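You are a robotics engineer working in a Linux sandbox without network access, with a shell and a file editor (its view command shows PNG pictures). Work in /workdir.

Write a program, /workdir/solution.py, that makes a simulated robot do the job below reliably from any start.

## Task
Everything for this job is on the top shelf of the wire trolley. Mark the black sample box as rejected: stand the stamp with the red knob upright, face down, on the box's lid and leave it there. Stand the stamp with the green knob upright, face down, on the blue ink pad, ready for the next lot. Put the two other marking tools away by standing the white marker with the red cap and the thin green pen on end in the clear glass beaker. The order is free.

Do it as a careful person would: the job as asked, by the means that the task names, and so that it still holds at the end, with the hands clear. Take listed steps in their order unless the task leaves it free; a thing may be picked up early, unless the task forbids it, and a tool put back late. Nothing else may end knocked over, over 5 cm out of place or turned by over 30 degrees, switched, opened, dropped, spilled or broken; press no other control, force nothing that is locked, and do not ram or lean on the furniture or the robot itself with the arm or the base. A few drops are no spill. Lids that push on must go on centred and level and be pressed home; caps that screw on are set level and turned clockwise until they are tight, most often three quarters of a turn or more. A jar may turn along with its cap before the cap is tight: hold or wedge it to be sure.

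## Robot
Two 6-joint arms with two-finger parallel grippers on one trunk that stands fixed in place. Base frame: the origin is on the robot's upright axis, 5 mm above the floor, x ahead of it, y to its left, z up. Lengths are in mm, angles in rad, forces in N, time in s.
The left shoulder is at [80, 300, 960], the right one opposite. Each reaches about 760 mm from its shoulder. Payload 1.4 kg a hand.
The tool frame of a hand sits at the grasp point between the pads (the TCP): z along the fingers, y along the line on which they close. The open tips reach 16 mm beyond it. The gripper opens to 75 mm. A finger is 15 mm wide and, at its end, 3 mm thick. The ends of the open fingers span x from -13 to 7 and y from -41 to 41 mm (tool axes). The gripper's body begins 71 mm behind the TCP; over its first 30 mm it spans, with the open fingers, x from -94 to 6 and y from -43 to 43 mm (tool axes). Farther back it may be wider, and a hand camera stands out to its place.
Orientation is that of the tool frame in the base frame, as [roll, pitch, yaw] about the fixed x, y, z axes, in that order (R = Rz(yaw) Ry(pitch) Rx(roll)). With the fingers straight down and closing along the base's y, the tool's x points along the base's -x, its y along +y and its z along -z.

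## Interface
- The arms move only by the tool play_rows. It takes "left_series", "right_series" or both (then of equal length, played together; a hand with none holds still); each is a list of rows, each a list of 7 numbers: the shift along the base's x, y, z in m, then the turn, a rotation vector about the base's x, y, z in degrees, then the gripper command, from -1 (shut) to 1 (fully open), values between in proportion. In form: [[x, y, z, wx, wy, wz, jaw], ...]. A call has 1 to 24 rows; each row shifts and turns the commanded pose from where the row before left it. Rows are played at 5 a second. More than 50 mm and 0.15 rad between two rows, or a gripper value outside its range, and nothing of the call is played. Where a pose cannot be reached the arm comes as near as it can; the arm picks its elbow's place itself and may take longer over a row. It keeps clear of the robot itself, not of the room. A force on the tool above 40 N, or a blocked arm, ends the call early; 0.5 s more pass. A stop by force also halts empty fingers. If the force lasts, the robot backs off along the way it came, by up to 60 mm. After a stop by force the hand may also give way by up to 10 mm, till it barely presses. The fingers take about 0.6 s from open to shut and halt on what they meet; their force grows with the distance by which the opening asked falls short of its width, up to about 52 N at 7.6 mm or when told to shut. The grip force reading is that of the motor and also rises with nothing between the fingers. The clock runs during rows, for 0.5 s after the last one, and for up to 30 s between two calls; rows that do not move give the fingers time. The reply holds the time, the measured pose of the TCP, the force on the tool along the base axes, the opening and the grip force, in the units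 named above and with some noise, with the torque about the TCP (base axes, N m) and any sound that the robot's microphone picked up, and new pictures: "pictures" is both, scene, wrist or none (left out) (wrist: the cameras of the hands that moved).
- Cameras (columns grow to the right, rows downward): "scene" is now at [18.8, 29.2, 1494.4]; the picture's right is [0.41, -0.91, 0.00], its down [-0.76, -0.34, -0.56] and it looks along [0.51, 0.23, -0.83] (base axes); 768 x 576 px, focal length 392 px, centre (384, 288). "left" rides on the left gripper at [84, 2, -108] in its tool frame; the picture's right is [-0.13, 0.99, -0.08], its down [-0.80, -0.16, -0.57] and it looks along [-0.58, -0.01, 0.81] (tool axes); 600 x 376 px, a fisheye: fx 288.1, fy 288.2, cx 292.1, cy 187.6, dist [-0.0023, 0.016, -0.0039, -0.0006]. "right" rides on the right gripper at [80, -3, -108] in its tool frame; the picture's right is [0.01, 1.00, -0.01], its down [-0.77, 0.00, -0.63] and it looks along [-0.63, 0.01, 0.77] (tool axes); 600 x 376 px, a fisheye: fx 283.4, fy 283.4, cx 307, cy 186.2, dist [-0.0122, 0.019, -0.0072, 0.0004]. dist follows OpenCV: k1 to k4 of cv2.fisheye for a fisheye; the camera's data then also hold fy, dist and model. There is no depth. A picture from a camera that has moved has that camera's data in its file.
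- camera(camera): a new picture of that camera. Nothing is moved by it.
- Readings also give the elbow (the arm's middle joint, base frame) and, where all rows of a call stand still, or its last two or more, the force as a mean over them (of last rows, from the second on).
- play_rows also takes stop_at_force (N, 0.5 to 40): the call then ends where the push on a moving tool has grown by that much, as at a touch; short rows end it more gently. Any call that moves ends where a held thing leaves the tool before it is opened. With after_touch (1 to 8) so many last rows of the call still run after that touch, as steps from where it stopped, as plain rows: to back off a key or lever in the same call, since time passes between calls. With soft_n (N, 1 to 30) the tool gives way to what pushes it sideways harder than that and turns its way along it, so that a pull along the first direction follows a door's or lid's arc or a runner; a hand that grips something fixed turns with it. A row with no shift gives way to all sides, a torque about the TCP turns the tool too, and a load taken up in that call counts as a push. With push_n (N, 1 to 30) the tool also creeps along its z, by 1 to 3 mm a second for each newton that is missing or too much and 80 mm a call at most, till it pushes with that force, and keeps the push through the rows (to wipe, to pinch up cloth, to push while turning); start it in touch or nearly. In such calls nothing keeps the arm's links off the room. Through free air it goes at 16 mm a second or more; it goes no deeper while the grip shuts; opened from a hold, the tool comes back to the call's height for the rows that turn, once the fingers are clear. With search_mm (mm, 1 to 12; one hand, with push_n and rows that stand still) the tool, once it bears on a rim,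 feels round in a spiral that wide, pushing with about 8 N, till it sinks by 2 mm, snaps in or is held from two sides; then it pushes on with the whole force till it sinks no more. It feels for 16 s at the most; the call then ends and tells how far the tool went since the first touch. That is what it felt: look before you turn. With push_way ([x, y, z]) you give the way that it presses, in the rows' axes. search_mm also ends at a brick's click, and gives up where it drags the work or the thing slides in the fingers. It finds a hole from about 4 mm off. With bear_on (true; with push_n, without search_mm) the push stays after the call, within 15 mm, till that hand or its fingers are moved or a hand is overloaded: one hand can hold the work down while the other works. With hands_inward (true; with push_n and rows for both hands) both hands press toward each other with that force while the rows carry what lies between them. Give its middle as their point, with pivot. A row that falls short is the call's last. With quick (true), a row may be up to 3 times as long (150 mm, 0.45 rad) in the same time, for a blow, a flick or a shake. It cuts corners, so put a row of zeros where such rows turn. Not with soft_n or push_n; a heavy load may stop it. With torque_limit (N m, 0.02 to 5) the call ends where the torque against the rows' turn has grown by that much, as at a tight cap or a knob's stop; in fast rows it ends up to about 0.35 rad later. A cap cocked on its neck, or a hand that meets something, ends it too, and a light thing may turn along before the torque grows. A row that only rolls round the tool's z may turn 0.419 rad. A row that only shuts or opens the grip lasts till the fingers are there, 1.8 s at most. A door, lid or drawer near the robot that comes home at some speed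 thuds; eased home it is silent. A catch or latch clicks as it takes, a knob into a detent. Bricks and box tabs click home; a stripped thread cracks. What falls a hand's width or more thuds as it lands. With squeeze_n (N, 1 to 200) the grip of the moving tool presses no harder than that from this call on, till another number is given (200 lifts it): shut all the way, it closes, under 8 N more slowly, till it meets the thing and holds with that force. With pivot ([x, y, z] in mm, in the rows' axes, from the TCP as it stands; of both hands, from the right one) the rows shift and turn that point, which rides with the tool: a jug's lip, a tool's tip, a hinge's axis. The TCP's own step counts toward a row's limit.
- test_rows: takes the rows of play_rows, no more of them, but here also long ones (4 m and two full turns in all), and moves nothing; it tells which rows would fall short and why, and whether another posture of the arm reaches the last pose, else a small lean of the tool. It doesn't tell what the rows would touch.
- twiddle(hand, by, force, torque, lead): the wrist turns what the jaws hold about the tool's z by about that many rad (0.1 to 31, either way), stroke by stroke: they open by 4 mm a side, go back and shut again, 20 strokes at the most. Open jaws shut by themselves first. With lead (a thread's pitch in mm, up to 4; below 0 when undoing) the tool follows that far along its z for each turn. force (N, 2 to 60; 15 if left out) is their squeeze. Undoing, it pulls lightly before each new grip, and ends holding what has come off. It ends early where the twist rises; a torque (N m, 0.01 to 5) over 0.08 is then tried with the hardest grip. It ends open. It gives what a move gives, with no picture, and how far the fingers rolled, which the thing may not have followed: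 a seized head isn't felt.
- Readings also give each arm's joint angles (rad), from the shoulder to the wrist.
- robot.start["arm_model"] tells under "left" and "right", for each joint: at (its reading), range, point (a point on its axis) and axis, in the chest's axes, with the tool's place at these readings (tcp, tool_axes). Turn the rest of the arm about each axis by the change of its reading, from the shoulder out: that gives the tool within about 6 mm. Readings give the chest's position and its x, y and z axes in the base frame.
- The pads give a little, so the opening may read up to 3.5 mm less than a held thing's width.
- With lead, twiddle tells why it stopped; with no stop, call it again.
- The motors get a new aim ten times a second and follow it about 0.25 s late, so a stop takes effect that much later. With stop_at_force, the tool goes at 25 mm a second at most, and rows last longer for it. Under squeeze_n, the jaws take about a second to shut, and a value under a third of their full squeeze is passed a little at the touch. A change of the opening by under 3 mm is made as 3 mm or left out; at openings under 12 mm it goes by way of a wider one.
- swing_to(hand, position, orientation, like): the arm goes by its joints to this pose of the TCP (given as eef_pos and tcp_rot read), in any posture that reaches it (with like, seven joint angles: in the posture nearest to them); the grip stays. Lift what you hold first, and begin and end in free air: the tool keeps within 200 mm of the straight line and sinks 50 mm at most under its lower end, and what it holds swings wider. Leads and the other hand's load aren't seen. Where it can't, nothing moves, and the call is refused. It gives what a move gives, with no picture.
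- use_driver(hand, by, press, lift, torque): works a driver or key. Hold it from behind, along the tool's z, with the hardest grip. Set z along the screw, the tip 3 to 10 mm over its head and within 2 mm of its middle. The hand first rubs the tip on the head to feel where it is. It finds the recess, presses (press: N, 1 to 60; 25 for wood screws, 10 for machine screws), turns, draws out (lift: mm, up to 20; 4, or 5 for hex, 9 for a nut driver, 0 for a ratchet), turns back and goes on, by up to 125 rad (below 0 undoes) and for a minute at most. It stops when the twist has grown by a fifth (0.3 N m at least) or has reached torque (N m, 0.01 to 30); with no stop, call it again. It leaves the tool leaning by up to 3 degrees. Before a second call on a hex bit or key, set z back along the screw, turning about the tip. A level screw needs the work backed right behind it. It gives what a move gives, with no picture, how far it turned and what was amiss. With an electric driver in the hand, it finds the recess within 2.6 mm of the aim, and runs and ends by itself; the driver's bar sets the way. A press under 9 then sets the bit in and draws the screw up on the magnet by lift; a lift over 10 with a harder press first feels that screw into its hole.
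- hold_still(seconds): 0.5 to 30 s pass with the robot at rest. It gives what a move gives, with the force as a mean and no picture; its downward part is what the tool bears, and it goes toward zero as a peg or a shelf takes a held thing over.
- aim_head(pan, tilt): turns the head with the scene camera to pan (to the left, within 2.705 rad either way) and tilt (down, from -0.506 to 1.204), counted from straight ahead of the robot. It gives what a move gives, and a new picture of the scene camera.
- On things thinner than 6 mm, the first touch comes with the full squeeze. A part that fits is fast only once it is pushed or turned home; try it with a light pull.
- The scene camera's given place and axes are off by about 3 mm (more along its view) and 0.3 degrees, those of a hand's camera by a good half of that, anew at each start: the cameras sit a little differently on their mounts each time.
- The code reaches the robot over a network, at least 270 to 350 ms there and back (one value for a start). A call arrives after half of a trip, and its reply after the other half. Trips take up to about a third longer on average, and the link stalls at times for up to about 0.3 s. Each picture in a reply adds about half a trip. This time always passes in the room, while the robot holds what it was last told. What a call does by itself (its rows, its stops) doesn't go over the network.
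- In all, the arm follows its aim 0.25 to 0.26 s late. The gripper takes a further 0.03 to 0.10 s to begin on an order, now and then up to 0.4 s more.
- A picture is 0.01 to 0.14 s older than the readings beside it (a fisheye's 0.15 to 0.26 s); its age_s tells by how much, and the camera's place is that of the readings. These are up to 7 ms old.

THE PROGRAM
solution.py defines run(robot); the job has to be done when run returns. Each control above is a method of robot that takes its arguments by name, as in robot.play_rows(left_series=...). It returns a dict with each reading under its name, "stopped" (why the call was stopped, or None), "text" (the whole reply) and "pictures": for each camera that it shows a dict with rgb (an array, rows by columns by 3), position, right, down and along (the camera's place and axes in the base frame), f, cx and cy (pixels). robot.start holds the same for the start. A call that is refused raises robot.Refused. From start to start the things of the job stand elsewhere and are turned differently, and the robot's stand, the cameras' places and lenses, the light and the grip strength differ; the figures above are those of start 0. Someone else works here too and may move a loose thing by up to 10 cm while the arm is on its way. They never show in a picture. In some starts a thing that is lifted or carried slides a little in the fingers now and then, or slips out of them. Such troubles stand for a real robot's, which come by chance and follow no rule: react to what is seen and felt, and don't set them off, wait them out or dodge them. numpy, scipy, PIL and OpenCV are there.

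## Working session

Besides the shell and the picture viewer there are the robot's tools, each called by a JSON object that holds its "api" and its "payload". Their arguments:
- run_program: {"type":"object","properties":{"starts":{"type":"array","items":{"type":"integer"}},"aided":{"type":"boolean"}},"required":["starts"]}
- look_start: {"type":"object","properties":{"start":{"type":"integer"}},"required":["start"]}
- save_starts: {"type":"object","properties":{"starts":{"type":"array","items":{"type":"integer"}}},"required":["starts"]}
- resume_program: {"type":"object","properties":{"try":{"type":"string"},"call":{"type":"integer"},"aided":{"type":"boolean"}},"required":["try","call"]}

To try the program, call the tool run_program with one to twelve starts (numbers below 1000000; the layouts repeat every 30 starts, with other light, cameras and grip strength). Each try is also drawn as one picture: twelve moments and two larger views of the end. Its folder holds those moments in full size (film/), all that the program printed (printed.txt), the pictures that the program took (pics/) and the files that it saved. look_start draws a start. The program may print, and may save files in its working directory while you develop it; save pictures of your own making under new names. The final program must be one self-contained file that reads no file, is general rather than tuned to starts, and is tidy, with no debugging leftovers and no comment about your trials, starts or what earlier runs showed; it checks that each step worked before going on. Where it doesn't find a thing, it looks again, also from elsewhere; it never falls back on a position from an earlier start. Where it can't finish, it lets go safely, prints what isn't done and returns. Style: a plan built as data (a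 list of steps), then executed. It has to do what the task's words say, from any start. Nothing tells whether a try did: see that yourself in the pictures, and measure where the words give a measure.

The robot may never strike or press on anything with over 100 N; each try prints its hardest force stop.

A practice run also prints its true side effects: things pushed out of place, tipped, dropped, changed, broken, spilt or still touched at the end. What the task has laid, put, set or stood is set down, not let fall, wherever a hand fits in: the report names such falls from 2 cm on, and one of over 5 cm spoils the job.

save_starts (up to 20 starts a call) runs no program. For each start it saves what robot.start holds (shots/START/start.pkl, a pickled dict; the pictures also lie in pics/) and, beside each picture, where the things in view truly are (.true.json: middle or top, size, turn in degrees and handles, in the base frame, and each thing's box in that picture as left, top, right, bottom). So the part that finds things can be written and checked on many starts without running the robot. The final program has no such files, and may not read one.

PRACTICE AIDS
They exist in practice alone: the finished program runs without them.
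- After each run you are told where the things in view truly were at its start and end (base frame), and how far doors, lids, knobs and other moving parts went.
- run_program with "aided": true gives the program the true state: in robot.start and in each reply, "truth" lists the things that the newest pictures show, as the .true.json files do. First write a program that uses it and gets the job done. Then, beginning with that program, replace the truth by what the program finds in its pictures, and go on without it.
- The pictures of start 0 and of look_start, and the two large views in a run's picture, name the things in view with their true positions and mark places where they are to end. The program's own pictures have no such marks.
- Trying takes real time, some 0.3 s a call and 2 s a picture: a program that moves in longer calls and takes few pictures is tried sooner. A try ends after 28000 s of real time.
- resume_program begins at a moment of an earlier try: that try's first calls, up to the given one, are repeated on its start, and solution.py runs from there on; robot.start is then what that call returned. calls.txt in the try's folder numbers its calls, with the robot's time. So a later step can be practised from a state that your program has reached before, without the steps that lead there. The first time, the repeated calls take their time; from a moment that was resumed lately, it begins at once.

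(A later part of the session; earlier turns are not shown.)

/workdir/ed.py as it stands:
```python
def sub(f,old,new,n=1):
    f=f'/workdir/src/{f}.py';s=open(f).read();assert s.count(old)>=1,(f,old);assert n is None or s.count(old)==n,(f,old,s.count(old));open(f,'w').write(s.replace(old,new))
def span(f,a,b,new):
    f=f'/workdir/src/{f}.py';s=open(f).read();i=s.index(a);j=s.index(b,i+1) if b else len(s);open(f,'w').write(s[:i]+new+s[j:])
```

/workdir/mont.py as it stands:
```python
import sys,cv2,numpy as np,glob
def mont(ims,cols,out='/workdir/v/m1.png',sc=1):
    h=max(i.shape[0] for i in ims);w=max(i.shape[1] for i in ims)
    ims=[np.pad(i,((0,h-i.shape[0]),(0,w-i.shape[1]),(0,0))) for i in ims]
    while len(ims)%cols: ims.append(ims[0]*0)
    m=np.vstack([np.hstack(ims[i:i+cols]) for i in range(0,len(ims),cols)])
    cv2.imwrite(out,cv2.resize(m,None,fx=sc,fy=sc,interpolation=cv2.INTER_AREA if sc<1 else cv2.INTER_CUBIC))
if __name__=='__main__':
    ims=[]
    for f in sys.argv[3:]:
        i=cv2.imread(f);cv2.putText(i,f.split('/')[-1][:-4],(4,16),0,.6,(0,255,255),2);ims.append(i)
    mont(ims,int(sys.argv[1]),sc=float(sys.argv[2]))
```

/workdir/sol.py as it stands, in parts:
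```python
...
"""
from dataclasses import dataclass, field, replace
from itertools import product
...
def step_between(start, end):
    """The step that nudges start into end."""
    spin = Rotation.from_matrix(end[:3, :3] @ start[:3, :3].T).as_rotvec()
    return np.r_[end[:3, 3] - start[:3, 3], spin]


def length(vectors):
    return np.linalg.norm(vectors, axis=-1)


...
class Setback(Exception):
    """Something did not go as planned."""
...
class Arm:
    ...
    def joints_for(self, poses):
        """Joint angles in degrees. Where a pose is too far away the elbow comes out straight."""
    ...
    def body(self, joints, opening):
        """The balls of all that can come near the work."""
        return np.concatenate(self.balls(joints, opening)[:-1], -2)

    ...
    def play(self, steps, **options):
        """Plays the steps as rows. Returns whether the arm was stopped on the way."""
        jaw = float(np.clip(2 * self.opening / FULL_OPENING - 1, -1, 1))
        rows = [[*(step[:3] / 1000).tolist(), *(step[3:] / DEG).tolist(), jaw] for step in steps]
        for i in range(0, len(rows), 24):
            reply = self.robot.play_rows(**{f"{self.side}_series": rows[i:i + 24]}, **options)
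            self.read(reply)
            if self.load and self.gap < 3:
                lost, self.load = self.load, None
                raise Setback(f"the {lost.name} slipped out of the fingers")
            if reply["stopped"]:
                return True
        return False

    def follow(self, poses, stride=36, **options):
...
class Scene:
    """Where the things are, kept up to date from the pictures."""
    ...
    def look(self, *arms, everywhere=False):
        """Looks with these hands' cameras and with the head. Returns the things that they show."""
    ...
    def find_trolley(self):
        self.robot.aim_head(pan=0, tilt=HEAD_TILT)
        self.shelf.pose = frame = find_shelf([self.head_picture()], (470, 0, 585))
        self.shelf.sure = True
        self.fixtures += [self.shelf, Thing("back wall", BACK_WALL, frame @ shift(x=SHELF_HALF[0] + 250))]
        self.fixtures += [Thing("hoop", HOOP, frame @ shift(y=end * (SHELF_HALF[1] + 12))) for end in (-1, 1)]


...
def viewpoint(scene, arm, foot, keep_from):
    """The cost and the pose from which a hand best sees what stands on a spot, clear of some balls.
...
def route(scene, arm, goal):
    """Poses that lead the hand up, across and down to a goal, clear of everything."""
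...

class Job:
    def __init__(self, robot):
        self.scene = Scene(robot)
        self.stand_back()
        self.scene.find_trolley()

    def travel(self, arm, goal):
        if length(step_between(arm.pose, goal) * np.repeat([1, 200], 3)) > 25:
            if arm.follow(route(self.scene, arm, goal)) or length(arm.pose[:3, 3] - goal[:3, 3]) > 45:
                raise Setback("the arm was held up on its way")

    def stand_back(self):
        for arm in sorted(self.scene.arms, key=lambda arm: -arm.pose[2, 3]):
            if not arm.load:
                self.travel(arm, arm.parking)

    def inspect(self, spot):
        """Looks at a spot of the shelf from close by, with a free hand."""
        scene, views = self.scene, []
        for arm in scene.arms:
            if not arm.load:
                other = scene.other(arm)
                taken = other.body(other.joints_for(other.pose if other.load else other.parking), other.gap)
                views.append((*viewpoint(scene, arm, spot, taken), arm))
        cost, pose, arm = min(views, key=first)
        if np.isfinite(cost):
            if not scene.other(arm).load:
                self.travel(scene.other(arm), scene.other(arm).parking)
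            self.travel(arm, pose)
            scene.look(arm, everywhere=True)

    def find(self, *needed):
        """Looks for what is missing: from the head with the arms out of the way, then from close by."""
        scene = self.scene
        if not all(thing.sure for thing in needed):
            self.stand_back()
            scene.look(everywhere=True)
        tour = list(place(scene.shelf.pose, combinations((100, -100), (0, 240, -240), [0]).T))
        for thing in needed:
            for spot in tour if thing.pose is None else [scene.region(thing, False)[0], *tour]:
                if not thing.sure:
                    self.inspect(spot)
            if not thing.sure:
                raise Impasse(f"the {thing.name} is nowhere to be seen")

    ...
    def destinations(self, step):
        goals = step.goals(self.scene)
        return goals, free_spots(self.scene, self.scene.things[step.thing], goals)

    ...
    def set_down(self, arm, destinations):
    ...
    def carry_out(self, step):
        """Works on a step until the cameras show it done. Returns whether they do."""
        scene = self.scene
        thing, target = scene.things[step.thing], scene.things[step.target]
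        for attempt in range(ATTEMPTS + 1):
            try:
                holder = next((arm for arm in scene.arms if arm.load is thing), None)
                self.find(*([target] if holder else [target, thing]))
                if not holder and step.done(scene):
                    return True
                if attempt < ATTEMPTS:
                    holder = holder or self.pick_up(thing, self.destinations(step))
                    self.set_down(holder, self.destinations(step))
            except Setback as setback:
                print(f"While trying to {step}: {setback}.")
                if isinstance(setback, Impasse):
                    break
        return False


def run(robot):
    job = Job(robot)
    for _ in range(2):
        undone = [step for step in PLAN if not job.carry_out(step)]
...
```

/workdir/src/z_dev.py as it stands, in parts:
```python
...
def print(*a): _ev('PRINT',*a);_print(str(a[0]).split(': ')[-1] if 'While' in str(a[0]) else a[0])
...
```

```bash
cd /workdir && cat src/c_vision.py src/d_find.py src/z_dev.py
```

```text
# ---------------------------------------------------------------- pictures

def colour_maps(rgb):
    """How much each pixel looks like each colour (0 to about 1), whatever the light and cast."""
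    image = cv2.GaussianBlur(rgb.astype(np.float32), (0, 0), 0.6) + 1
    grey = image.mean(2)
    usual = np.percentile(grey, 65)
    plain = (grey > 0.7 * usual) & (image.max(2) < 245)
    image /= np.median(image[plain] / grey[plain][:, None], 0)
    hue = cv2.cvtColor(image / 255, cv2.COLOR_RGB2HSV)[..., 0]
    hue = (hue + 90) % 360 - 90
    vivid = np.ptp(image, axis=2) / (image.max(2) + 0.13 * usual)

    def hues(low, high, soft):
        return ramp(hue, low - soft, low) * ramp(hue, high + soft, high)

    redder = ramp(hue - 22 * vivid, 10, 2)
    return {
        "red": hues(-18, 40, 14) * redder * ramp(vivid, 0.15, 0.55),
        "wood": hues(0, 50, 12) * (1 - redder) * ramp(vivid, 0.12, 0.42),
        "pink": hues(-38, -8, 14) * ramp(vivid, 0.1, 0.28) * ramp(vivid, 0.58, 0.46),
        "green": hues(108, 160, 22) * ramp(vivid, 0.07, 0.32),
        "blue": hues(215, 250, 20) * ramp(vivid, 0.13, 0.42),
        "white": ramp(grey / usual, 0.85, 1.6) * ramp(vivid, 0.4, 0.1),
        "black": ramp(grey / usual, 0.85, 0.4) * ramp(vivid, 0.35, 0.12),
        "shade": np.log(rgb.astype(np.float32).mean(2) / usual + 0.15),
    }


class Picture:
    def __init__(self, data):
        axes = Rotation.from_matrix(np.array([data["right"], data["down"], data["along"]]).T)
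        self.pose = make_pose(axes.as_matrix(), data["position"])
        self.focal = np.array([data["f"], data.get("fy", data["f"])])
        self.centre = np.array([data["cx"], data["cy"]]) - 0.5
        self.fisheye = data.get("dist")
        self.size = np.array(data["rgb"].shape[1::-1])
        self.maps = colour_maps(data["rgb"])
        self.screens = []    # faces, in the camera's frame, of what hides the view and moves with the robot

    def screen_off(self, hulls):
        hulls = [faces @ self.pose for faces in hulls]
        self.screens += [faces for faces in hulls if faces[:, 3].max() > 0]

    def project(self, points):
        seen = (points - self.pose[:3, 3]) @ self.pose[:3, :3]
        if self.fisheye is None:
            return seen[..., :2] / np.maximum(seen[..., 2:], 1) * self.focal + self.centre
        off_axis = length(seen[..., :2]) + 1e-9
        angle = np.minimum(np.arctan2(off_axis, seen[..., 2]), 1.6)
        radius = angle * np.polyval([*self.fisheye[::-1], 1], angle ** 2)
        return seen[..., :2] * (radius / off_axis)[..., None] * self.focal + self.centre

    def covers(self, pixels, margin=4):
        inside = np.all((pixels > margin) & (pixels < self.size - 1 - margin), -1)
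        if self.fisheye is None:
            return inside
        return inside & (length((pixels - self.centre) / self.focal) < 1.02)

    def sample(self, name, pixels):
        return ndimage.map_coordinates(self.maps[name], [pixels[..., 1], pixels[..., 0]], order=1)

    def shows(self, points, things=()):
        """Which of the points are in the picture with nothing in front of them."""
        clear = self.covers(self.project(points))
        hulls = [faces @ inverse(self.pose) for faces in self.screens]
        for faces in hulls + [faces for thing in things for faces in thing.hulls()]:
            at_point = points @ faces[:, :3].T + faces[:, 3] + 0.4
            rate = self.pose[:3, 3] @ faces[:, :3].T + faces[:, 3] + 0.4 - at_point + 1e-9
            crossing = -at_point / rate
            enters = np.where(rate < 0, crossing, 0).max(1).clip(0)
            leaves = np.where(rate > 0, crossing, 1).min(1).clip(None, 1)
            clear &= enters >= leaves
        return clear


def outline(part, eye, spacing):
    """Points along a part's outline as seen from eye, and the outward direction at each."""
    sight = unit(part.corners.mean(0) - eye)
    across = unit(np.cross(sight, [0.48, 0.64, 0.6]))
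    rays = part.corners - eye
    flat = rays @ np.array([across, np.cross(sight, across)]).T / (rays @ sight)[:, None]
    order = cv2.convexHull((1000 * flat).astype(np.float32), returnPoints=False)[:, 0]
    order = np.r_[order, order[0]]
    loop = part.corners[order]
    way = np.r_[0, np.cumsum(length(np.diff(flat[order], axis=0)))] * length(rays.mean(0))
    count = int(np.clip(way[-1] / spacing, 8, 200 / spacing))
    marks = (np.arange(count) + 0.5) * way[-1] / count
    points = np.stack([np.interp(marks, way, loop[:, i]) for i in range(3)], -1)
    along = np.diff(loop, axis=0)[np.searchsorted(way, marks) - 1]
    return points, unit(np.cross(along, points - eye))


@dataclass
class Edges:
    """The visible outline points of a thing, and how far off the picture shows each."""
    points: np.ndarray
    slopes: np.ndarray    # pixels across the outline for each mm that a point moves
    misses: np.ndarray    # pixels
    weights: np.ndarray
    vivid: np.ndarray     # which belong to a coloured part, not a black or white one
    share: float          # how much of the coloured outline is in view


def find_edges(picture, thing, others, reach):
    pose = thing.sized()
    eye = (inverse(pose) @ picture.pose)[:3, 3]
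    parts = [part for part in thing.shape.parts if part.colour]
    outlines = [outline(part, eye, 3.5) for part in parts]
    colours = np.concatenate([[part.colour] * len(line[0]) for part, line in zip(parts, outlines)])
    points = place(pose, np.concatenate([line[0] for line in outlines]))
    outward = np.concatenate([line[1] for line in outlines]) @ thing.pose[:3, :3].T
    shown, vivid = picture.shows(points, {thing, *others}), ~np.isin(colours, ["black", "white"])
    points, outward, colours = points[shown], outward[shown], colours[shown]
    pixels = picture.project(points)
    jacobian = np.stack([picture.project(points + axis) - pixels for axis in np.eye(3)], -1)
    along = np.einsum("nij,nj->ni", jacobian, np.cross(outward, unit(points - picture.pose[:3, 3])))
    normals = unit(along[:, ::-1] * [-1, 1])
    offsets = np.arange(-reach - 1.5, reach + 1.6, 0.5)
    probes = pixels[:, None] + normals[:, None] * offsets[:, None]
    profile = np.zeros(probes.shape[:2])
    for colour in set(colours):
        profile[colours == colour] = picture.sample(colour, probes[colours == colour])
    drop = profile[:, :-4] - profile[:, 4:]
    best = np.argmax(drop[:, 1:-1] * (1 - 0.4 * (offsets[3:-3] / reach) ** 2), 1)
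    before, peak, after = (drop[np.arange(len(best)), best + i] for i in range(3))
    fine = np.clip((after - before) / (2 * np.maximum(2 * peak - before - after, 1e-3)), -1, 1)
    return Edges(points, np.einsum("ni,nij->nj", normals, jacobian), offsets[3:-3][best] + 0.5 * fine,
                 ramp(peak, 0.1, 0.4), vivid[shown], shown[vivid].mean())


def agreement(picture, thing, others):
    """How well a thing's visible outline lies on edges (0 to 1), and the share of it in view."""
    edges = find_edges(picture, thing, others, 3)
    allowed = np.clip(length(edges.slopes), 1.2, 2)
    hits = ramp(np.abs(edges.misses), allowed + 1, allowed) * ramp(edges.weights, 0, 0.6)
    say = np.where(edges.vivid, 1, 0.3)
    return hits @ say / (say.sum() + 2), edges.share * (edges.vivid.sum() >= 14)


def probes_of(thing, eye):
    """For each coloured part: its colour, and points just inside and just outside its outline."""
    pose = thing.sized()
    for part in thing.shape.parts:
        if part.colour:
            points, outward = outline(part, place(inverse(pose), eye)[0], 9)
            yield part.colour, place(pose, points - 4 * outward), place(pose, points + 4 * outward)


def contrast(picture, colour, inside, outside, offsets):
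    within, beyond = (picture.sample(colour, picture.project(points + offsets)) for points in (inside, outside))
    return within - beyond


def fit(pictures, freedom, others=(), camera=None, rough=False):
    """Moves things, and the camera of a single picture, until the outlines lie on the edges.

    freedom gives for each thing the covariance of its shift, turn and stretch. camera is
    (pivot, covariance of a step about that pivot). Returns the camera's new covariance.
    With rough, the fit begins with a search all over these covariances.
    """
    things = list(freedom)
    pivot, camera_spread = camera or (np.zeros(3), np.zeros((6, 6)))
    pivot = shift(*pivot)
    mount = inverse(pivot) @ pictures[0].pose
    spread = block_diag(*freedom.values(), camera_spread)
    spread += 1e-7 * np.eye(len(spread))
    prior = inverse(spread)

    def motions(thing, points):
        """How the points move in front of the camera with each of the unknowns."""
        def rigid(about):
            turning = np.cross(np.eye(3), (points - about)[:, None])
            return np.concatenate([np.broadcast_to(np.eye(3), turning.shape), turning], 1)

        axes, own = thing.pose[:3, :3], 9 * things.index(thing)
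        result = np.zeros((len(points), len(spread), 3))
        result[:, own:own + 6], result[:, -6:] = rigid(thing.position), -rigid(pivot[:3, 3])
        result[:, own + 6:own + 9] = ((points - thing.position) @ axes)[..., None] * axes.T
        return result

    def search():
        probes = []
        for picture, thing in product(pictures, things):
            for colour, inside, outside in probes_of(thing, picture.pose[:3, 3]):
                shown = picture.shows(inside)
                probes.append((picture, colour, inside[shown], outside[shown], motions(thing, inside[shown])))
        best, random = np.zeros(len(spread)), np.random.default_rng(0)
        for scale in (1.2, 0.5, 0.2):
            steps = np.r_[[best], best + scale * random.multivariate_normal(0 * best, spread, 600)]
            score = sum(contrast(picture, colour, inside, outside, np.tensordot(steps, ways, (1, 1))).sum(1)
                        for picture, colour, inside, outside, ways in probes)
            best = steps[np.argmax(score - 0.1 * np.sum(steps @ prior * steps, 1))]
        return best

    def refine(reach):
        found = [(thing, find_edges(picture, thing, [*things, *others], reach))
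                 for picture, thing in product(pictures, things)]
        rows = np.concatenate([np.einsum("nij,nj->ni", motions(thing, e.points), e.slopes) for thing, e in found])
        misses, weights = np.concatenate([(e.misses, e.weights) for _, e in found], 1)
        step = np.zeros(len(spread))
        for scale in (reach, reach / 2, 0.8, 0.8):
            trust = 0.6 * weights / (1 + ((misses - rows @ step) / scale) ** 2)
            normal = rows.T @ (rows * trust[:, None]) + prior
            step = np.linalg.solve(normal, rows.T @ (trust * misses) - prior @ total)
        return step, inverse(normal)

    total = np.zeros(len(spread))
    for reach in (None, 8, 5, 3, 2, 2) if rough else (5, 3, 2):
        step, covariance = refine(reach) if reach else (search(), spread)
        total += step
        for thing, change in zip(things, step[:-6].reshape(-1, 9)):
            thing.pose, thing.stretch = nudged(thing.pose, change), thing.stretch + change[6:]
        pivot = nudged(pivot, step[-6:])
        pictures[0].pose = pivot @ mount
    return covariance[-6:, -6:]

# ---------------------------------------------------------------- finding things

def floor_grid(centre, half_x, half_y, step, z):
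    x, y = np.meshgrid(np.arange(-half_x, half_x, step), np.arange(-half_y, half_y, step), indexing="ij")
    return np.stack([x + centre[0], y + centre[1], np.full(x.shape, float(z))], -1)


def moved_by(image, offset):
    """The image as it reads at that offset (rows, columns) from each pixel."""
    matrix = np.array([[1, 0, -offset[1]], [0, 1, -offset[0]]], float)
    return cv2.warpAffine(image, matrix, image.shape[::-1], borderMode=cv2.BORDER_REPLICATE)


def rim_votes(picture, grid, things):
    """For each grid point: the evidence for a beaker's rim round it, and the share of it in view.

    The rim shows as a thin, mostly dark line. Lines that run on straight are wires and don't count.
    """
    step = grid[1, 0, 0] - grid[0, 0, 0]
    pixels = picture.project(grid)
    top = picture.sample("shade", pixels)
    coarse = grid[::4, ::4]
    shown = picture.shows(coarse.reshape(-1, 3), things).reshape(coarse.shape[:2])
    shown = cv2.resize(ndimage.binary_erosion(shown).astype(np.float32), top.shape[::-1])
    pixel_size = length(grid.mean((0, 1)) - picture.pose[:3, 3]) / picture.focal[0]
    gap = max(2.2, 1.5 * pixel_size) / step
    votes, in_view = np.zeros_like(top), np.zeros_like(top)
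    angles = np.arange(30) * np.pi / 30
    for angle in angles:
        out = np.array([np.cos(angle), np.sin(angle)])
        along = out[::-1] * [-1, 1] / step
        left, right = moved_by(top, gap * out) - top, moved_by(top, -gap * out) - top
        line = np.maximum(ramp(np.minimum(left, right), 0, 0.16), 0.6 * ramp(np.minimum(-left, -right), 0, 0.2))
        line = np.sqrt(line * np.maximum(moved_by(line, 4 * along), moved_by(line, -4 * along)))
        wire = np.sqrt(moved_by(line, 20 * along) * moved_by(line, -20 * along))
        line = (line - wire - 0.5 * cv2.blur(line - wire, (25, 25))) * shown
        for side in (-1, 1):
            votes += moved_by(line, side * RIM_RADIUS / step * out)
            in_view += moved_by(shown, side * RIM_RADIUS / step * out)
    return votes / (2 * len(angles)), in_view / (2 * len(angles))


def find_rim(picture, centre, half_x, half_y, things):
    """By how many votes the likeliest place of the beaker's foot leads all others, and that place."""
    grid = floor_grid(centre, half_x + 40, half_y + 40, 1.25, centre[2] + RIM_HEIGHT)
    votes, in_view = rim_votes(picture, grid, things)
    votes, grid = (votes / np.sqrt(np.maximum(in_view, 0.5)))[32:-32, 32:-32], grid[32:-32, 32:-32]
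    best = grid[np.unravel_index(votes.argmax(), votes.shape)]
    return votes.max() - max(votes[length(grid - best) > 14].max(), 0.15), best - UP * RIM_HEIGHT


def find_shelf(pictures, near):
    """The pose of the middle of the top shelf, from its rails and cross wires."""
    def evidence(frame):
        step = 2.0
        grid = floor_grid((0, 0), 420, 720, step, 0)
        pixels = [picture.project(place(frame, grid)) for picture in pictures]
        top = np.mean([picture.sample("shade", at) for picture, at in zip(pictures, pixels)], 0)
        total = 0
        for way, lines in (((1, 0), (-1, 1)), ((0, 1), (-1, -1 / 3, 1 / 3, 1))):
            way = np.array(way)
            smooth = cv2.blur(top, tuple(1 + 14 * way))
            line = np.minimum(moved_by(smooth, 3 * way), moved_by(smooth, -3 * way)) - smooth
            line = cv2.blur(ramp(line, 0, 0.3), tuple(1 + way * int(2 * SHELF_HALF[::-1] @ way / step)))
            total = total + sum(moved_by(line, share * way * SHELF_HALF / step) for share in lines)
        return total.max(), frame @ shift(*grid[np.unravel_index(total.argmax(), total.shape)])

    def best(frames):
        return max(map(evidence, frames), key=first)[1]

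    eye = pictures[0].pose[:3, 3]
    frame = best(shift(*near) @ turn("z", np.arange(-20, 20.1, 1)))
    sight = (frame[:3, 3] - eye) / (frame[2, 3] - eye[2])
    return best([shift(*(sight * rise)) @ frame @ turn("z", yaw)
                 for rise, yaw in product(range(-20, 21, 4), (-0.5, 0, 0.5))])


def best_offset(picture, thing, offsets):
    """The score and the pose of the thing at the offset where its outlines show the most contrast."""
    scores = [contrast(picture, *probe, offsets[:, None]).mean(1) for probe in probes_of(thing, picture.pose[:3, 3])]
    scores = np.mean(np.sqrt(np.clip(scores, 0.01, None)), 0)
    return scores.max(), shift(*offsets[scores.argmax()]) @ thing.pose


def best_turn(picture, thing, rest, anchors):
    """The same, over all turns about the upright through each of the anchors."""
    middle = anchors.mean(0)
    poses = shift(*middle) @ turn("z", np.arange(0, 360, 5 if len(thing.shape.rests) == 1 else 12)) @ rest
    return max((best_offset(picture, replace(thing, pose=pose), anchors - middle) for pose in poses), key=first)


def guesses_on(picture, thing, grid, allowed):
    """Scored poses of a thing at rest on a level grid: one for each patch of its colour and each rest."""
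    key = thing.shape.parts[0]
    for rest in thing.shape.rests:
        spot = place(rest, key.corners.mean(0))[0]
        pixels = picture.project(grid + UP * spot[2])
        colour = ndimage.uniform_filter(picture.sample(key.colour, pixels), 3) * allowed
        patches, count = ndimage.label(colour > 0.22)
        sizes = np.bincount(patches.ravel(), colour.ravel())[1:]
        for index in np.argsort(-sizes)[:5]:
            patch = patches == index + 1
            anchors = grid[ndimage.binary_closing(patch, np.ones((3, 3)), 12) | patch]
            if len(anchors) >= 5:
                yield best_turn(picture, thing, shift(-spot[0], -spot[1]) @ rest, anchors[::1 + len(anchors) // 250])


def guesses_in(picture, thing, beaker):
    """Scored poses of a pen that stands or leans in the beaker."""
    room = RIM_RADIUS + 3 - thing.shape.width / 2
    feet = floor_grid((0, 0), room, room, 3.5, 0).reshape(-1, 3)
    for lean, step in ((1, 360), (9, 60), (17, 30), (23, 20), (29, 15)):
        for pose in beaker.pose @ turn("z", np.arange(0, 360, step)) @ shift(z=BEAKER_FLOOR + 2) @ turn("y", lean):
            at_rim = feet[:, :2] + pose[:2, 2] / pose[2, 2] * (RIM_HEIGHT - BEAKER_FLOOR)
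            inside = np.maximum(length(feet), length(at_rim)) < room
            if inside.any():
                yield best_offset(picture, replace(thing, pose=pose), feet[inside])


# DEV ONLY
import pickle as _pk, time as _tm, traceback as _tb
_LOG=[];_EV=[];_SNAP=[]
def _ev(*a): _EV.append('%3d '%(len(_LOG)-1)+' '.join(str(x) for x in a))
class _Rec:
    def __init__(s,r): s.r=r;s.start=r.start;s.Refused=r.Refused;s._add('start',{},r.start)
    def _add(s,n,k,r):
        r=dict(r);r['pictures']={h:{a:b for a,b in c.items() if a!='rgb'} for h,c in (r.get('pictures') or {}).items()};_LOG.append((n,k,r))
    def __getattr__(s,n):
        def f(**k):
            r=getattr(s.r,n)(**k);s._add(n,k,r)
            odd=[x for x in r if 'reach' in x or 'sound' in x or 'heard' in x]
            if odd or (r['stopped'] and 'stop_at_force' not in k): _ev('ODD',r['stopped'],[(x,r[x]) for x in odd])
            return r
        return f
def _desc(P): return '%s y%d t%d'%(P[:3,3].round(),heading(-P[:3,0]+P[:3,2]*.5),np.arctan2(-P[2,0],-P[2,2])/DEG)
def _wrap(cls,name,after):
    old=getattr(cls,name)
    def new(self,*a,**k):
        pre=after(self,a,k,None,None)
        r=old(self,*a,**k);after(self,a,k,pre,(r,));return r
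    setattr(cls,name,new)
def _st(s): return '%s %s'%(s[:3].round(1),(s[3:]/DEG).round(1))
def _a(self,a,k,pre,r):
    if r is None: return a[0].pose,a[0].hold
    _ev(' fix',a[0].side[0],_st(step_between(pre[0],a[0].pose)),*(['hold',_st(step_between(inverse(pre[1]),inverse(a[0].hold)))] if a[0].load else []));_PICS.append((len(_LOG)-1,a[0].side,r[0]))
_wrap(Scene,'hand_picture',_a)
_PICS=[]
_wrap(Scene,'head_picture',lambda s,a,k,p,r:r and _PICS.append((len(_LOG)-1,'scene',r[0])))
_wrap(Scene,'sight_load',lambda s,a,k,p,r:_ev(' sight',_st(step_between(p,a[0].pose))) if r else a[0].pose)
def _a(self,a,k,pre,r):
    if r is None: _PICS.clear();return
    ps=[p[2] for p in _PICS]
    def sc(t): return '/'.join('-' if m<0 else '%d'%(100*m) for m in (max(self.scores([p],t,self.resting()),default=-1) for p in ps)) if t.shape.parts and t in self.resting() else ''
    _ev('look',' '.join(n[:3]+('+' if t in r[0] else '.' if t.sure else '?')+sc(t) for n,t in self.things.items()),'rim',_RIM[-len(ps):])
    for i,h,p in _PICS: _SNAP.append((i,h,p.pose,p.screens,{n:(t.pose,t.stretch,t.sure) for n,t in self.things.items()}))
_wrap(Scene,'look',_a)
_RIM=[];_fr=find_rim
def find_rim(p,c,*a):
    r=_fr(p,c,*a);_RIM.append('%d@%d'%(100*r[0],length(r[1]-c)));return r
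_wrap(Arm,'touch_down',lambda s,a,k,p,r:_ev(' touch',len(_LOG)-p[0],'%.1f'%(s.pose[2,3]-a[0]),(s.pose[:2,3]-p[1][:2,3]).round(1)) if r else (len(_LOG),s.pose))
for _n in('settle',):
    _wrap(Arm,_n,lambda s,a,k,p,r,n=_n:(len(_LOG)>p and _ev(' '+n,len(_LOG)-p,_st(step_between(a[0],s.pose)))) if r else len(_LOG))
_wrap(Arm,'set_fingers',lambda s,a,k,p,r:r and _ev(' fingers',s.side[0],a[0],s.gap))
_wrap(Job,'travel',lambda s,a,k,p,r:(len(_LOG)>p and _ev('travel',a[0].side[0],_desc(a[1]))) if r else len(_LOG))
for _n in('carry_out','pick_up','set_down','inspect'):
    _wrap(Job,_n,lambda s,a,k,p,r,n=_n:r or _ev(n.upper(),a[0] if n in('carry_out','inspect') else ''))
_print=print
def print(*a): _ev('PRINT',*a);_print(str(a[0]).split(': ')[-1] if 'While' in str(a[0]) else a[0])
_run=run
def run(robot):
    t=_tm.process_time();_LOG.clear();_EV.clear();_SNAP.clear()
    try: _run(_Rec(robot))
    except Exception: _ev(_tb.format_exc());raise
    finally:
        _ev('END cpu %.0f'%(_tm.process_time()-t),'t',[r['t'] for n,k,r in _LOG if 't' in r][-1])
        _pk.dump((_LOG,_SNAP),open('log2.pkl','wb'));open('ev.txt','w').write('\n'.join(_EV)+'\n')
```

```bash
cd /workdir && cat dev.py ev.sh build.sh ed.py; ls; ls runs
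```

```text
import glob,pickle,sys,os
import numpy as np,cv2
from mont import mont
src=''.join(open(f).read() for f in sorted(glob.glob('/workdir/src/[a-y]_*.py')))
open('/workdir/sol.py','w').write(src)
from sol import *
import sol
SH={'reject stamp':stamp_shape('red'),'pass stamp':stamp_shape('green'),'marker pen':MARKER,'pen':PEN,'ink pad':PAD,'sample box':BOX,'lab beaker':BEAKER,'filled resin mould':MOULD}
def true_things(T):
    out={}
    for n,t in T.items():
        if n not in SH: continue
        s=SH[n];c=np.array(t['centre']);th=Thing(n,s)
        if s in (MARKER,PEN): th.pose=shift(*c)@turn('z',t['yaw'])@turn('y',90)@shift(z=-s.height/2)
        else: th.pose=shift(c[0],c[1],t['foot_top_z'][0])@turn('z',t['yaw'])
        if s is BEAKER: th.pose=th.pose@shift(2,0,0)
        if s is BOX: th.stretch=np.array(t['size'])/[112,160,55]
        out[n]=th
    return out
def draw(pic,rgb,things,sc=1,col=(0,255,255)):
    im=cv2.resize((255*(rgb[...,::-1]/255.)**.75).astype('uint8'),None,fx=sc,fy=sc,interpolation=cv2.INTER_CUBIC)
    for t in things:
        if t.pose is None: continue
        if t.shape.parts: P=find_edges(pic,t,[a for a in things if a.pose is not None],2).points
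        else: a=np.arange(24)*np.pi/12;P=place(t.pose,np.c_[35*np.cos(a),35*np.sin(a),94+0*a])
        for u in (pic.project(P)+.5)*sc-.5:
            if abs(u).max()<5000: cv2.circle(im,(int(u[0]*16),int(u[1]*16)),10,col,-1,cv2.LINE_AA,4)
    return im
def frames(pat):
    for f in sorted(glob.glob(pat)):
        L=pickle.load(open(f,'rb'));T={}
        for i,(n,k,r) in enumerate(L):
            T.update({t['name']:t for t in r.get('truth') or []})
            for h,c in (r.get('pictures') or {}).items(): yield f.split('/')[-2],i,h,c,r,dict(T),L
NM={'sample box':'sample box','ink pad':'ink pad','red stamp':'reject stamp','green stamp':'pass stamp','beaker':'lab beaker','marker':'marker pen','pen':'pen','resin mould':'filled resin mould'}
def load2(run):
    d=glob.glob(f'/workdir/runs/{run}*')[0] if not os.path.isdir(f'/workdir/runs/{run}') else f'/workdir/runs/{run}'
    L,S=pickle.load(open(d+'/log2.pkl','rb'))
    for h in('scene','left','right'):
        FILES.update(zip([(d,i,h) for i,x in enumerate(L) if h in x[2]['pictures']],sorted(glob.glob(f'{d}/pics/*_{h}.png'))))
    return d,L,S
FILES={}
def rgb_of(d,i,h): return cv2.imread(FILES[d,i,h])[...,::-1].copy()
def snap(d,L,s):
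    i,h,pose,screens,th=s;c=dict(L[i][2]['pictures'][h],rgb=rgb_of(d,i,h));p=Picture(c);p.pose=pose;p.screens=screens
    return p,c['rgb'],{n:Thing(n,SHAPES[n],*v) for n,v in th.items() if v[0] is not None}
def show(run,idx,focus=None,cols=3,half=80,sc=2.5):
    d,L,S=load2(run);ims=[]
    for s in S:
        if s[0] in idx:
            p,rgb,th=snap(d,L,s)
            if focus:
                k=sc*(2 if s[1]=='scene' else 1);im=draw(p,rgb,list(th.values()),k);u=(p.project(th[focus].middle)*k).astype(int).clip(0,np.array(im.shape[1::-1]));r=int(half*sc)
                im=np.pad(im,((r,r),(r,r),(0,0)))[u[1]:u[1]+2*r,u[0]:u[0]+2*r].copy()
            else: im=draw(p,rgb,list(th.values()),1);im=im[100:476,84:684].copy() if s[1]=='scene' else im
            cv2.putText(im,f'{s[0]}{s[1][0]}',(4,16),0,.6,(0,255,255),2);ims.append(im)
    mont(ims,cols)
def tr(r,n): return next((t for t in r.get('truth') or [] if t['name']==NM[n]),None)
class Fake:
    def __init__(s,d,L):
        s.start=dict(L[0][2]);s.start['pictures']={h:dict(c,rgb=rgb_of(d,0,h)) for h,c in s.start['pictures'].items()}
    def aim_head(s,**k): pass
    def camera(s,camera): return {'pictures':{camera:s.pic}}
def scene_of(d,L):
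    ro=Fake(d,L);sc=Scene(ro);i=next(i for i,x in enumerate(L) if x[0]=='camera');ro.pic=dict(L[i][2]['pictures']['scene'],rgb=rgb_of(d,i,'scene'));sc.find_trolley();return sc
def looks(d,L,S,lo=0,hi=9999):
    g=[]
    for s in S:
        g.append(s)
        if s[1]=='scene':
            if lo<=s[0]<=hi: x=[snap(d,L,a) for a in g];yield s[0],[a[0] for a in x],[a[1] for a in x],x[0][2]
            g=[]
def drift(run,every=5):
    d,L,S=load2(run);T={};k=0
    for s in S:
        T.update({t['name']:t for t in L[s[0]][2].get('truth') or []})
        if s[1]=='scene':
            k+=1
            if k%every==1: print(s[0],' '.join('%s%d,%d'%(n[:2]+':',*(s[4][n][0][:2,3]-T[NM[n]]['centre'][:2]).round()) for n in('sample box','ink pad','beaker','green stamp','resin mould') if s[4][n][0] is not None and NM[n] in T))
def with_screens(p,im):
    import lib
    c=dict(f=p.focal[0],fy=p.focal[1],cx=p.centre[0],cy=p.centre[1]);c.update({} if p.fisheye is None else {'dist':p.fisheye})
    u,v=np.meshgrid(np.arange(0,p.size[0],2),np.arange(0,p.size[1],2));P=place(p.pose,2000*lib.ray_c(c,np.stack([u,v],-1)).reshape(-1,3))
    m=cv2.resize(p.shows(P).reshape(u.shape).astype('uint8'),tuple(p.size));cv2.drawContours(im,cv2.findContours(m,cv2.RETR_LIST,1)[0],-1,(255,0,255),1);return im
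#!/bin/sh
# ev.sh RUN FROM TO [grep -v pattern]
awk -v a=$2 -v b=$3 '$1>=a && $1<=b' /workdir/runs/$1/ev.txt | grep -Ev "${4:-zzzz}" | sed 's/While.*: //; s/  */ /g; s/\[ /[/g; s/ \]/]/g; s/^ //; s/\.\([] ]\)/\1/g; s/-0\([] ]\)/0\1/g; s/ hold \[0 0 0\] \[0 0 0\]//'"; s/'//g" | cut -c1-200
#!/bin/sh
# build.sh [dev]
cd /workdir; cat src/[a-y]_*.py > solution.py; [ "$1" = dev ] && cat src/z_dev.py >> solution.py; python3 -c "import solution" && wc -l solution.py
def sub(f,old,new,n=1):
    f=f'/workdir/src/{f}.py';s=open(f).read();assert s.count(old)>=1,(f,old);assert n is None or s.count(old)==n,(f,old,s.count(old));open(f,'w').write(s.replace(old,new))
def span(f,a,b,new):
    f=f'/workdir/src/{f}.py';s=open(f).read();i=s.index(a);j=s.index(b,i+1) if b else len(s);open(f,'w').write(s[:i]+new+s[j:])
build.sh
dev.py
ed.py
errs.pkl
ev.sh
exp_head.py
lib.py
mont.py
pics
runs
shots
sol.py
solution.py
src
start0
t1.py
t10.py
t11.py
t12.py
t13.py
t14.py
t15.py
t2.py
t3.py
t4.py
t5.py
t6.py
t7.py
t8.py
t9.py
tab.py
v
003_start0
004_start7
005_start7
006_start1
006_start13
006_start18
006_start3
006_start6
006_start8
007_start0
008_start0
009_start19
009_start3
009_start7
```

```bash
cd /workdir && cat > e1.py <<'EOF'
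from ed import *
sub('e_arm','''            reply = self.robot.play_rows(**{f"{self.side}_series": rows[i:i + 24]}, **options)
''','''            try:
                reply = self.robot.play_rows(**{f"{self.side}_series": rows[i:i + 24]}, **options)
            except self.robot.Refused as refusal:
                raise Setback(f"a move was refused ({refusal})") from refusal
''')
span('h_job','class Job:','    def find(self','''class Job:
    def __init__(self, robot):
        self.scene = Scene(robot)
        self.stand_back()
        self.scene.find_trolley()

    def travel(self, arm, goal):
        if length(step_between(arm.pose, goal) * np.repeat([1, 200], 3)) > 25:
            if arm.follow(route(self.scene, arm, goal)) or length(arm.pose[:3, 3] - goal[:3, 3]) > 45:
                raise Setback("the arm was held up on its way")

    def stand_back(self):
        for arm in 2 * sorted(self.scene.arms, key=lambda arm: -arm.pose[2, 3]):
            with reported(f"draw the {arm.side} arm back"):
                self.travel(arm, arm.parking)

    def inspect(self, spot):
        """Looks at a spot of the shelf from close by, with a free hand."""
        scene, views = self.scene, [(np.inf, None, None)]
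        for arm in scene.arms:
            if not arm.load:
                other = scene.other(arm)
                views.append((*viewpoint(scene, arm, spot, other.body(other.joints_for(other.parking), other.gap)), arm))
        cost, pose, arm = min(views, key=first)
        if np.isfinite(cost):
            self.travel(scene.other(arm), scene.other(arm).parking)
            self.travel(arm, pose)
            scene.look(arm, everywhere=True)

''')
sub('h_job','''class Job:
''','''@contextmanager
def reported(purpose):
    """Prints a setback and goes on after it."""
    try:
        yield
    except Setback as setback:
        print(f"While trying to {purpose}: {setback}.")


class Job:
''')
sub('a_base','from dataclasses','from contextlib import contextmanager\nfrom dataclasses')
sub('h_job','''                if isinstance(setback, Impasse):
                    break
        return False
''','''                if isinstance(setback, Impasse):
                    break
        for arm in 3 * scene.arms:
            if arm.load is thing:
                with reported(f"lay the {thing.name} aside"):
                    self.set_down(arm, self.destinations(step)[1:])
        return False
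''')
EOF
python3 e1.py && ./build.sh dev
```

```text
1428 solution.py
```

{"api": "run_program", "payload": {"starts": [3,19,2,4,5,9], "aided": true}}

```text
start 3: the program ran to its end; ended at 349 s after 203 calls; force stops 0; side effects: none; picture: runs/010_start3/film.png
truly, at the start (base frame, mm): reject stamp middle [553.0, 99.0, 633.0], turned 0.0 degrees; sample box middle [414.0, 259.0, 611.0], turned 0.0 degrees; pass stamp middle [562.0, 228.0, 619.0], turned 0.0 degrees; ink pad middle [553.0, 99.0, 589.0], turned 0.0 degrees; marker pen middle [382.0, 90.0, 591.0], turned 0.0 degrees; lab beaker middle [542.0, -41.0, 630.0], turned 0.0 degrees; pen middle [424.0, -33.0, 587.0], turned 0.0 degrees; filled resin mould middle [589.0, 327.0, 595.0], turned 0.0 degrees
truly, at the end (base frame, mm): reject stamp middle [414.0, 259.0, 676.0], turned 19.0 degrees; sample box middle [414.0, 259.0, 611.0], turned 0.0 degrees; pass stamp middle [552.0, 99.0, 633.0], turned -1.0 degrees; ink pad middle [553.0, 98.0, 589.0], turned -1.0 degrees; marker pen middle [564.0, -48.0, 653.0], turned 12.0 degrees; lab beaker middle [547.0, -46.0, 630.0], turned 0.0 degrees; pen middle [546.0, -56.0, 648.0], turned -67.0 degrees
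truly, parts that move: bake oven door turns from 0 (shut) to 100 (open) degrees: 0 at the start, 0 to 0 on the way, 0 at the end; bake oven door latch turns from 0 (shut) to 90 (open) degrees: 0 at the start, 0 to 0 on the way, 0 at the end
the green stamp is no longer where it was.
the green stamp is no longer where it was.

start 19: the program ran to its end; ended at 336 s after 202 calls; force stops 0; side effects: none; picture: runs/010_start19/film.png
truly, at the start (base frame, mm): reject stamp middle [633.0, -79.0, 628.0], turned -3.0 degrees; sample box middle [501.0, 88.0, 604.0], turned -3.0 degrees; pass stamp middle [648.0, 50.0, 614.0], turned -3.0 degrees; ink pad middle [633.0, -79.0, 584.0], turned -3.0 degrees; marker pen middle [462.0, -79.0, 586.0], turned -3.0 degrees; lab beaker middle [615.0, -218.0, 624.0], turned -3.0 degrees; pen middle [497.0, -204.0, 582.0], turned -3.0 degrees
truly, at the end (base frame, mm): reject stamp middle [494.0, 84.0, 669.0], turned 9.0 degrees; sample box middle [501.0, 88.0, 604.0], turned -3.0 degrees; pass stamp middle [630.0, -81.0, 628.0], turned -3.0 degrees; ink pad middle [634.0, -79.0, 584.0], turned -3.0 degrees; marker pen middle [626.0, -206.0, 647.0], turned 57.0 degrees; lab beaker middle [614.0, -217.0, 624.0], turned -4.0 degrees; pen middle [619.0, -228.0, 642.0], turned -31.0 degrees
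truly, parts that move: bake oven door latch turns from 0 (shut) to 90 (open) degrees: 0 at the start, 0 to 0 on the way, 0 at the end; bake oven door turns from 0 (shut) to 100 (open) degrees: 0 at the start, 0 to 0 on the way, 0 at the end
something holds the hand back.

start 2: the program ran to its end; ended at 346 s after 203 calls; force stops 0; side effects: none; picture: runs/010_start2/film.png
truly, at the start (base frame, mm): reject stamp middle [556.0, 35.0, 640.0], turned 4.0 degrees; sample box middle [403.0, 183.0, 617.0], turned 4.0 degrees; pass stamp middle [554.0, 165.0, 626.0], turned 4.0 degrees; ink pad middle [556.0, 35.0, 596.0], turned 4.0 degrees; marker pen middle [386.0, 12.0, 598.0], turned 4.0 degrees; lab beaker middle [556.0, -105.0, 636.0], turned 4.0 degrees; pen middle [437.0, -107.0, 594.0], turned 4.0 degrees; filled resin mould middle [572.0, 265.0, 602.0], turned 4.0 degrees
truly, at the end (base frame, mm): reject stamp middle [403.0, 183.0, 683.0], turned 4.0 degrees; sample box middle [404.0, 183.0, 617.0], turned 4.0 degrees; pass stamp middle [556.0, 34.0, 640.0], turned 5.0 degrees; ink pad middle [555.0, 34.0, 596.0], turned 4.0 degrees; marker pen middle [571.0, -112.0, 659.0], turned -25.0 degrees; lab beaker middle [557.0, -105.0, 636.0], turned 4.0 degrees; pen middle [559.0, -95.0, 654.0], turned 49.0 degrees
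truly, parts that move: bake oven door turns from 0 (shut) to 100 (open) degrees: 0 at the start, 0 to 0 on the way, 0 at the end; bake oven door latch turns from 0 (shut) to 90 (open) degrees: 0 at the start, 0 to 0 on the way, 0 at the end
the beaker is no longer where it was.
the beaker is no longer where it was.

start 4: the program ran to its end; ended at 338 s after 183 calls; force stops 0; side effects: none; picture: runs/010_start4/film.png
truly, at the start (base frame, mm): reject stamp middle [621.0, 37.0, 626.0], turned -2.0 degrees; sample box middle [486.0, 201.0, 601.0], turned -2.0 degrees; pass stamp middle [633.0, 167.0, 612.0], turned -2.0 degrees; ink pad middle [621.0, 37.0, 582.0], turned -2.0 degrees; marker pen middle [450.0, 34.0, 584.0], turned -2.0 degrees; lab beaker middle [606.0, -102.0, 622.0], turned -2.0 degrees; pen middle [488.0, -90.0, 580.0], turned -2.0 degrees
truly, at the end (base frame, mm): reject stamp middle [484.0, 201.0, 665.0], turned 17.0 degrees; sample box middle [486.0, 201.0, 601.0], turned -2.0 degrees; pass stamp middle [624.0, 37.0, 626.0], turned -2.0 degrees; ink pad middle [622.0, 37.0, 582.0], turned -2.0 degrees; marker pen middle [615.0, -119.0, 646.0], turned -57.0 degrees; lab beaker middle [608.0, -102.0, 622.0], turned -3.0 degrees; pen middle [620.0, -104.0, 640.0], turned -47.0 degrees
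truly, parts that move: bake oven door turns from 0 (shut) to 100 (open) degrees: 0 at the start, 0 to 0 on the way, 0 at the end; bake oven door latch turns from 0 (shut) to 90 (open) degrees: 0 at the start, 0 to 0 on the way, 0 at the end

start 5: the program ran to its end; ended at 369 s after 218 calls; force stops 0; side effects: none; picture: runs/010_start5/film.png
truly, at the start (base frame, mm): reject stamp middle [579.0, -66.0, 631.0], turned -3.0 degrees; sample box middle [446.0, 99.0, 609.0], turned -3.0 degrees; pass stamp middle [593.0, 63.0, 617.0], turned -3.0 degrees; ink pad middle [579.0, -66.0, 587.0], turned -3.0 degrees; marker pen middle [408.0, -68.0, 589.0], turned -3.0 degrees; lab beaker middle [562.0, -206.0, 628.0], turned -3.0 degrees; pen middle [444.0, -193.0, 585.0], turned -3.0 degrees
truly, at the end (base frame, mm): reject stamp middle [444.0, 99.0, 675.0], turned 29.0 degrees; sample box middle [446.0, 99.0, 609.0], turned -3.0 degrees; pass stamp middle [578.0, -69.0, 631.0], turned -4.0 degrees; ink pad middle [579.0, -66.0, 587.0], turned -3.0 degrees; marker pen middle [576.0, -216.0, 652.0], turned -43.0 degrees; lab beaker middle [562.0, -206.0, 628.0], turned -3.0 degrees; pen middle [574.0, -202.0, 646.0], turned -20.0 degrees
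truly, parts that move: bake oven door latch turns from 0 (shut) to 90 (open) degrees: 0 at the start, 0 to 0 on the way, 0 at the end; bake oven door turns from 0 (shut) to 100 (open) degrees: 0 at the start, 0 to 0 on the way, 0 at the end
the beaker is out of sight.

start 9: the program ran to its end; ended at 314 s after 182 calls; force stops 0; side effects: none; picture: runs/010_start9/film.png
truly, at the start (base frame, mm): reject stamp middle [584.0, 194.0, 635.0], turned 6.0 degrees; sample box middle [428.0, 338.0, 611.0], turned 6.0 degrees; pass stamp middle [578.0, 324.0, 621.0], turned 6.0 degrees; ink pad middle [584.0, 194.0, 591.0], turned 6.0 degrees; marker pen middle [415.0, 167.0, 593.0], turned 6.0 degrees; lab beaker middle [587.0, 54.0, 631.0], turned 6.0 degrees; pen middle [469.0, 49.0, 589.0], turned 6.0 degrees
truly, at the end (base frame, mm): reject stamp middle [427.0, 337.0, 676.0], turned 26.0 degrees; sample box middle [428.0, 338.0, 611.0], turned 6.0 degrees; pass stamp middle [582.0, 192.0, 635.0], turned 6.0 degrees; ink pad middle [583.0, 193.0, 591.0], turned 6.0 degrees; marker pen middle [607.0, 54.0, 655.0], turned 16.0 degrees; lab beaker middle [588.0, 54.0, 631.0], turned 6.0 degrees; pen middle [530.0, 85.0, 589.0], turned 71.0 degrees
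truly, parts that move: bake oven door turns from 0 (shut) to 100 (open) degrees: 0 at the start, 0 to 0 on the way, 0 at the end; bake oven door latch turns from 0 (shut) to 90 (open) degrees: 0 at the start, 0 to 0 on the way, 0 at the end
the pen slipped out of the fingers.
the pen is no longer where it was.
no hand can bring the pen to its place.
no hand can bring the pen to its place.
Not done: stand the pen in the beaker.
```

```bash
cd /workdir; grep -n "CARRY\|PRINT\|END" runs/010_start9/ev.txt | cut -c1-120; ./ev.sh 010_start9 118 200 'fix|settle'
```

```text
3:  4 CARRY_OUT stand the red stamp on the sample box
33: 43 CARRY_OUT stand the green stamp on the ink pad
60: 75 CARRY_OUT stand the marker in the beaker
99:120 CARRY_OUT stand the pen in the beaker
144:173 PRINT While trying to stand the pen in the beaker: the pen slipped out of the fingers.
151:178 PRINT While trying to stand the pen in the beaker: the pen is no longer where it was.
155:180 PRINT While trying to stand the pen in the beaker: no hand can bring the pen to its place.
157:181 CARRY_OUT stand the red stamp on the sample box
158:181 CARRY_OUT stand the green stamp on the ink pad
159:181 CARRY_OUT stand the marker in the beaker
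160:181 CARRY_OUT stand the pen in the beaker
162:181 PRINT While trying to stand the pen in the beaker: no hand can bring the pen to its place.
164:182 PRINT Not done: stand the pen in the beaker.
165:182 END cpu 64 t 309.4
120 look sam.-/-/- ink.-/-/- red+-/86/- gre+73/-/- bea+ mar+58/62/90 pen+-/84/- res+-/95/55 rim [0@19, 18@1, 3@94]
120 CARRY_OUT stand the pen in the beaker
120 PICK_UP 
122 travel l [290 370 970] y0 t0
123 fingers r 34 34.0
124 travel r [465 47 663] y4 t20
126 look sam+84/88 ink+88/93 red+16/60 gre+67/77 bea mar+74/- pen+95/- res+95/58 rim [1@1, 1@87]
130 look sam+84/89 ink+86/94 red+-/61 gre+76/76 bea mar+-/89 pen+83/- res+93/55 rim [-5@109, 1@87]
134 touch 3 -0.6 [-0.3 -0.2]
135 fingers r 0 9.0
138 look sam+79/89 ink+88/93 red+-/61 gre+61/74 bea mar+-/92 pen res+89/58 rim [-7@147, 1@99]
138 SET_DOWN 
139 travel r [423 56 622] y47 t21
141 look sam+66/89 ink+50/94 red+63/58 gre+-/75 bea mar+80/91 pen res+-/55 rim [1@1, 2@99]
145 touch 3 -1.2 [-0.4 0.4]
146 fingers r 34 33.8
149 look sam+61/89 ink+73/93 red+63/60 gre+79/75 bea mar+81/90 pen+80/91 res+-/55 rim [-1@3, 1@3]
149 PICK_UP 
150 travel r [290 -370 970] y0 t0
151 fingers l 34 35.2
152 travel l [452 83 662] y47 t-4
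154 look sam+80/- ink+88/88 red+74/- gre.49/- bea+ mar+80/65 pen+94/95 res.-/- rim [11@5, 21@3]
160 look sam+81/- ink.-/- red+71/- gre.-/- bea+ mar+69/69 pen+93/94 res.-/- rim [6@3, 14@1]
164 touch 3 -3.9 [-0.7 0.2]
165 fingers l 0 8.5
168 look sam+80/- ink.-/- red+66/- gre.-/- bea+ mar+65/72 pen res.-/- rim [1@1, 15@4]
168 SET_DOWN 
169 travel r [550 -117 901] y20 t20
172 sight [4.1 2.5 -7.8] [0 0 0]
172 look sam+78/77/- ink+-/91/- red+66/75/- gre.-/21/- bea+ mar+65/83/73 pen res.-/-/- rim [1@1, 15@1, 15@0]
173 ODD stopped in row 15 (left hand): the held thing left the tool; the commanded pose is now the measured one []
173 PRINT the pen slipped out of the fingers.
173 PICK_UP 
174 travel r [290 -370 970] y0 t0
175 fingers l 34 34.0
176 travel l [452 85 663] y47 t-14
178 look sam+83/- ink+81/- red+76/- gre.44/- bea+ mar+81/71 pen?2/2 res.-/- rim [11@2, 22@2]
178 PRINT the pen is no longer where it was.
179 travel l [290 370 970] y0 t0
180 look sam+89 ink+93 red+59 gre+75 bea+ mar+77 pen+96 res+58 rim [10@102]
180 PICK_UP 
180 PRINT no hand can bring the pen to its place.
181 look sam+89 ink+93 red+59 gre+74 bea+ mar+78 pen+96 res+58 rim [14@0]
181 CARRY_OUT stand the red stamp on the sample box
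181 CARRY_OUT stand the green stamp on the ink pad
181 CARRY_OUT stand the marker in the beaker
181 CARRY_OUT stand the pen in the beaker
181 PICK_UP 
181 PRINT no hand can bring the pen to its place.
182 look sam+89 ink+93 red+60 gre+74 bea+ mar+79 pen+96 res+58 rim [14@0]
182 PRINT Not done: stand the pen in the beaker.
182 END cpu 64 t 309.4
```

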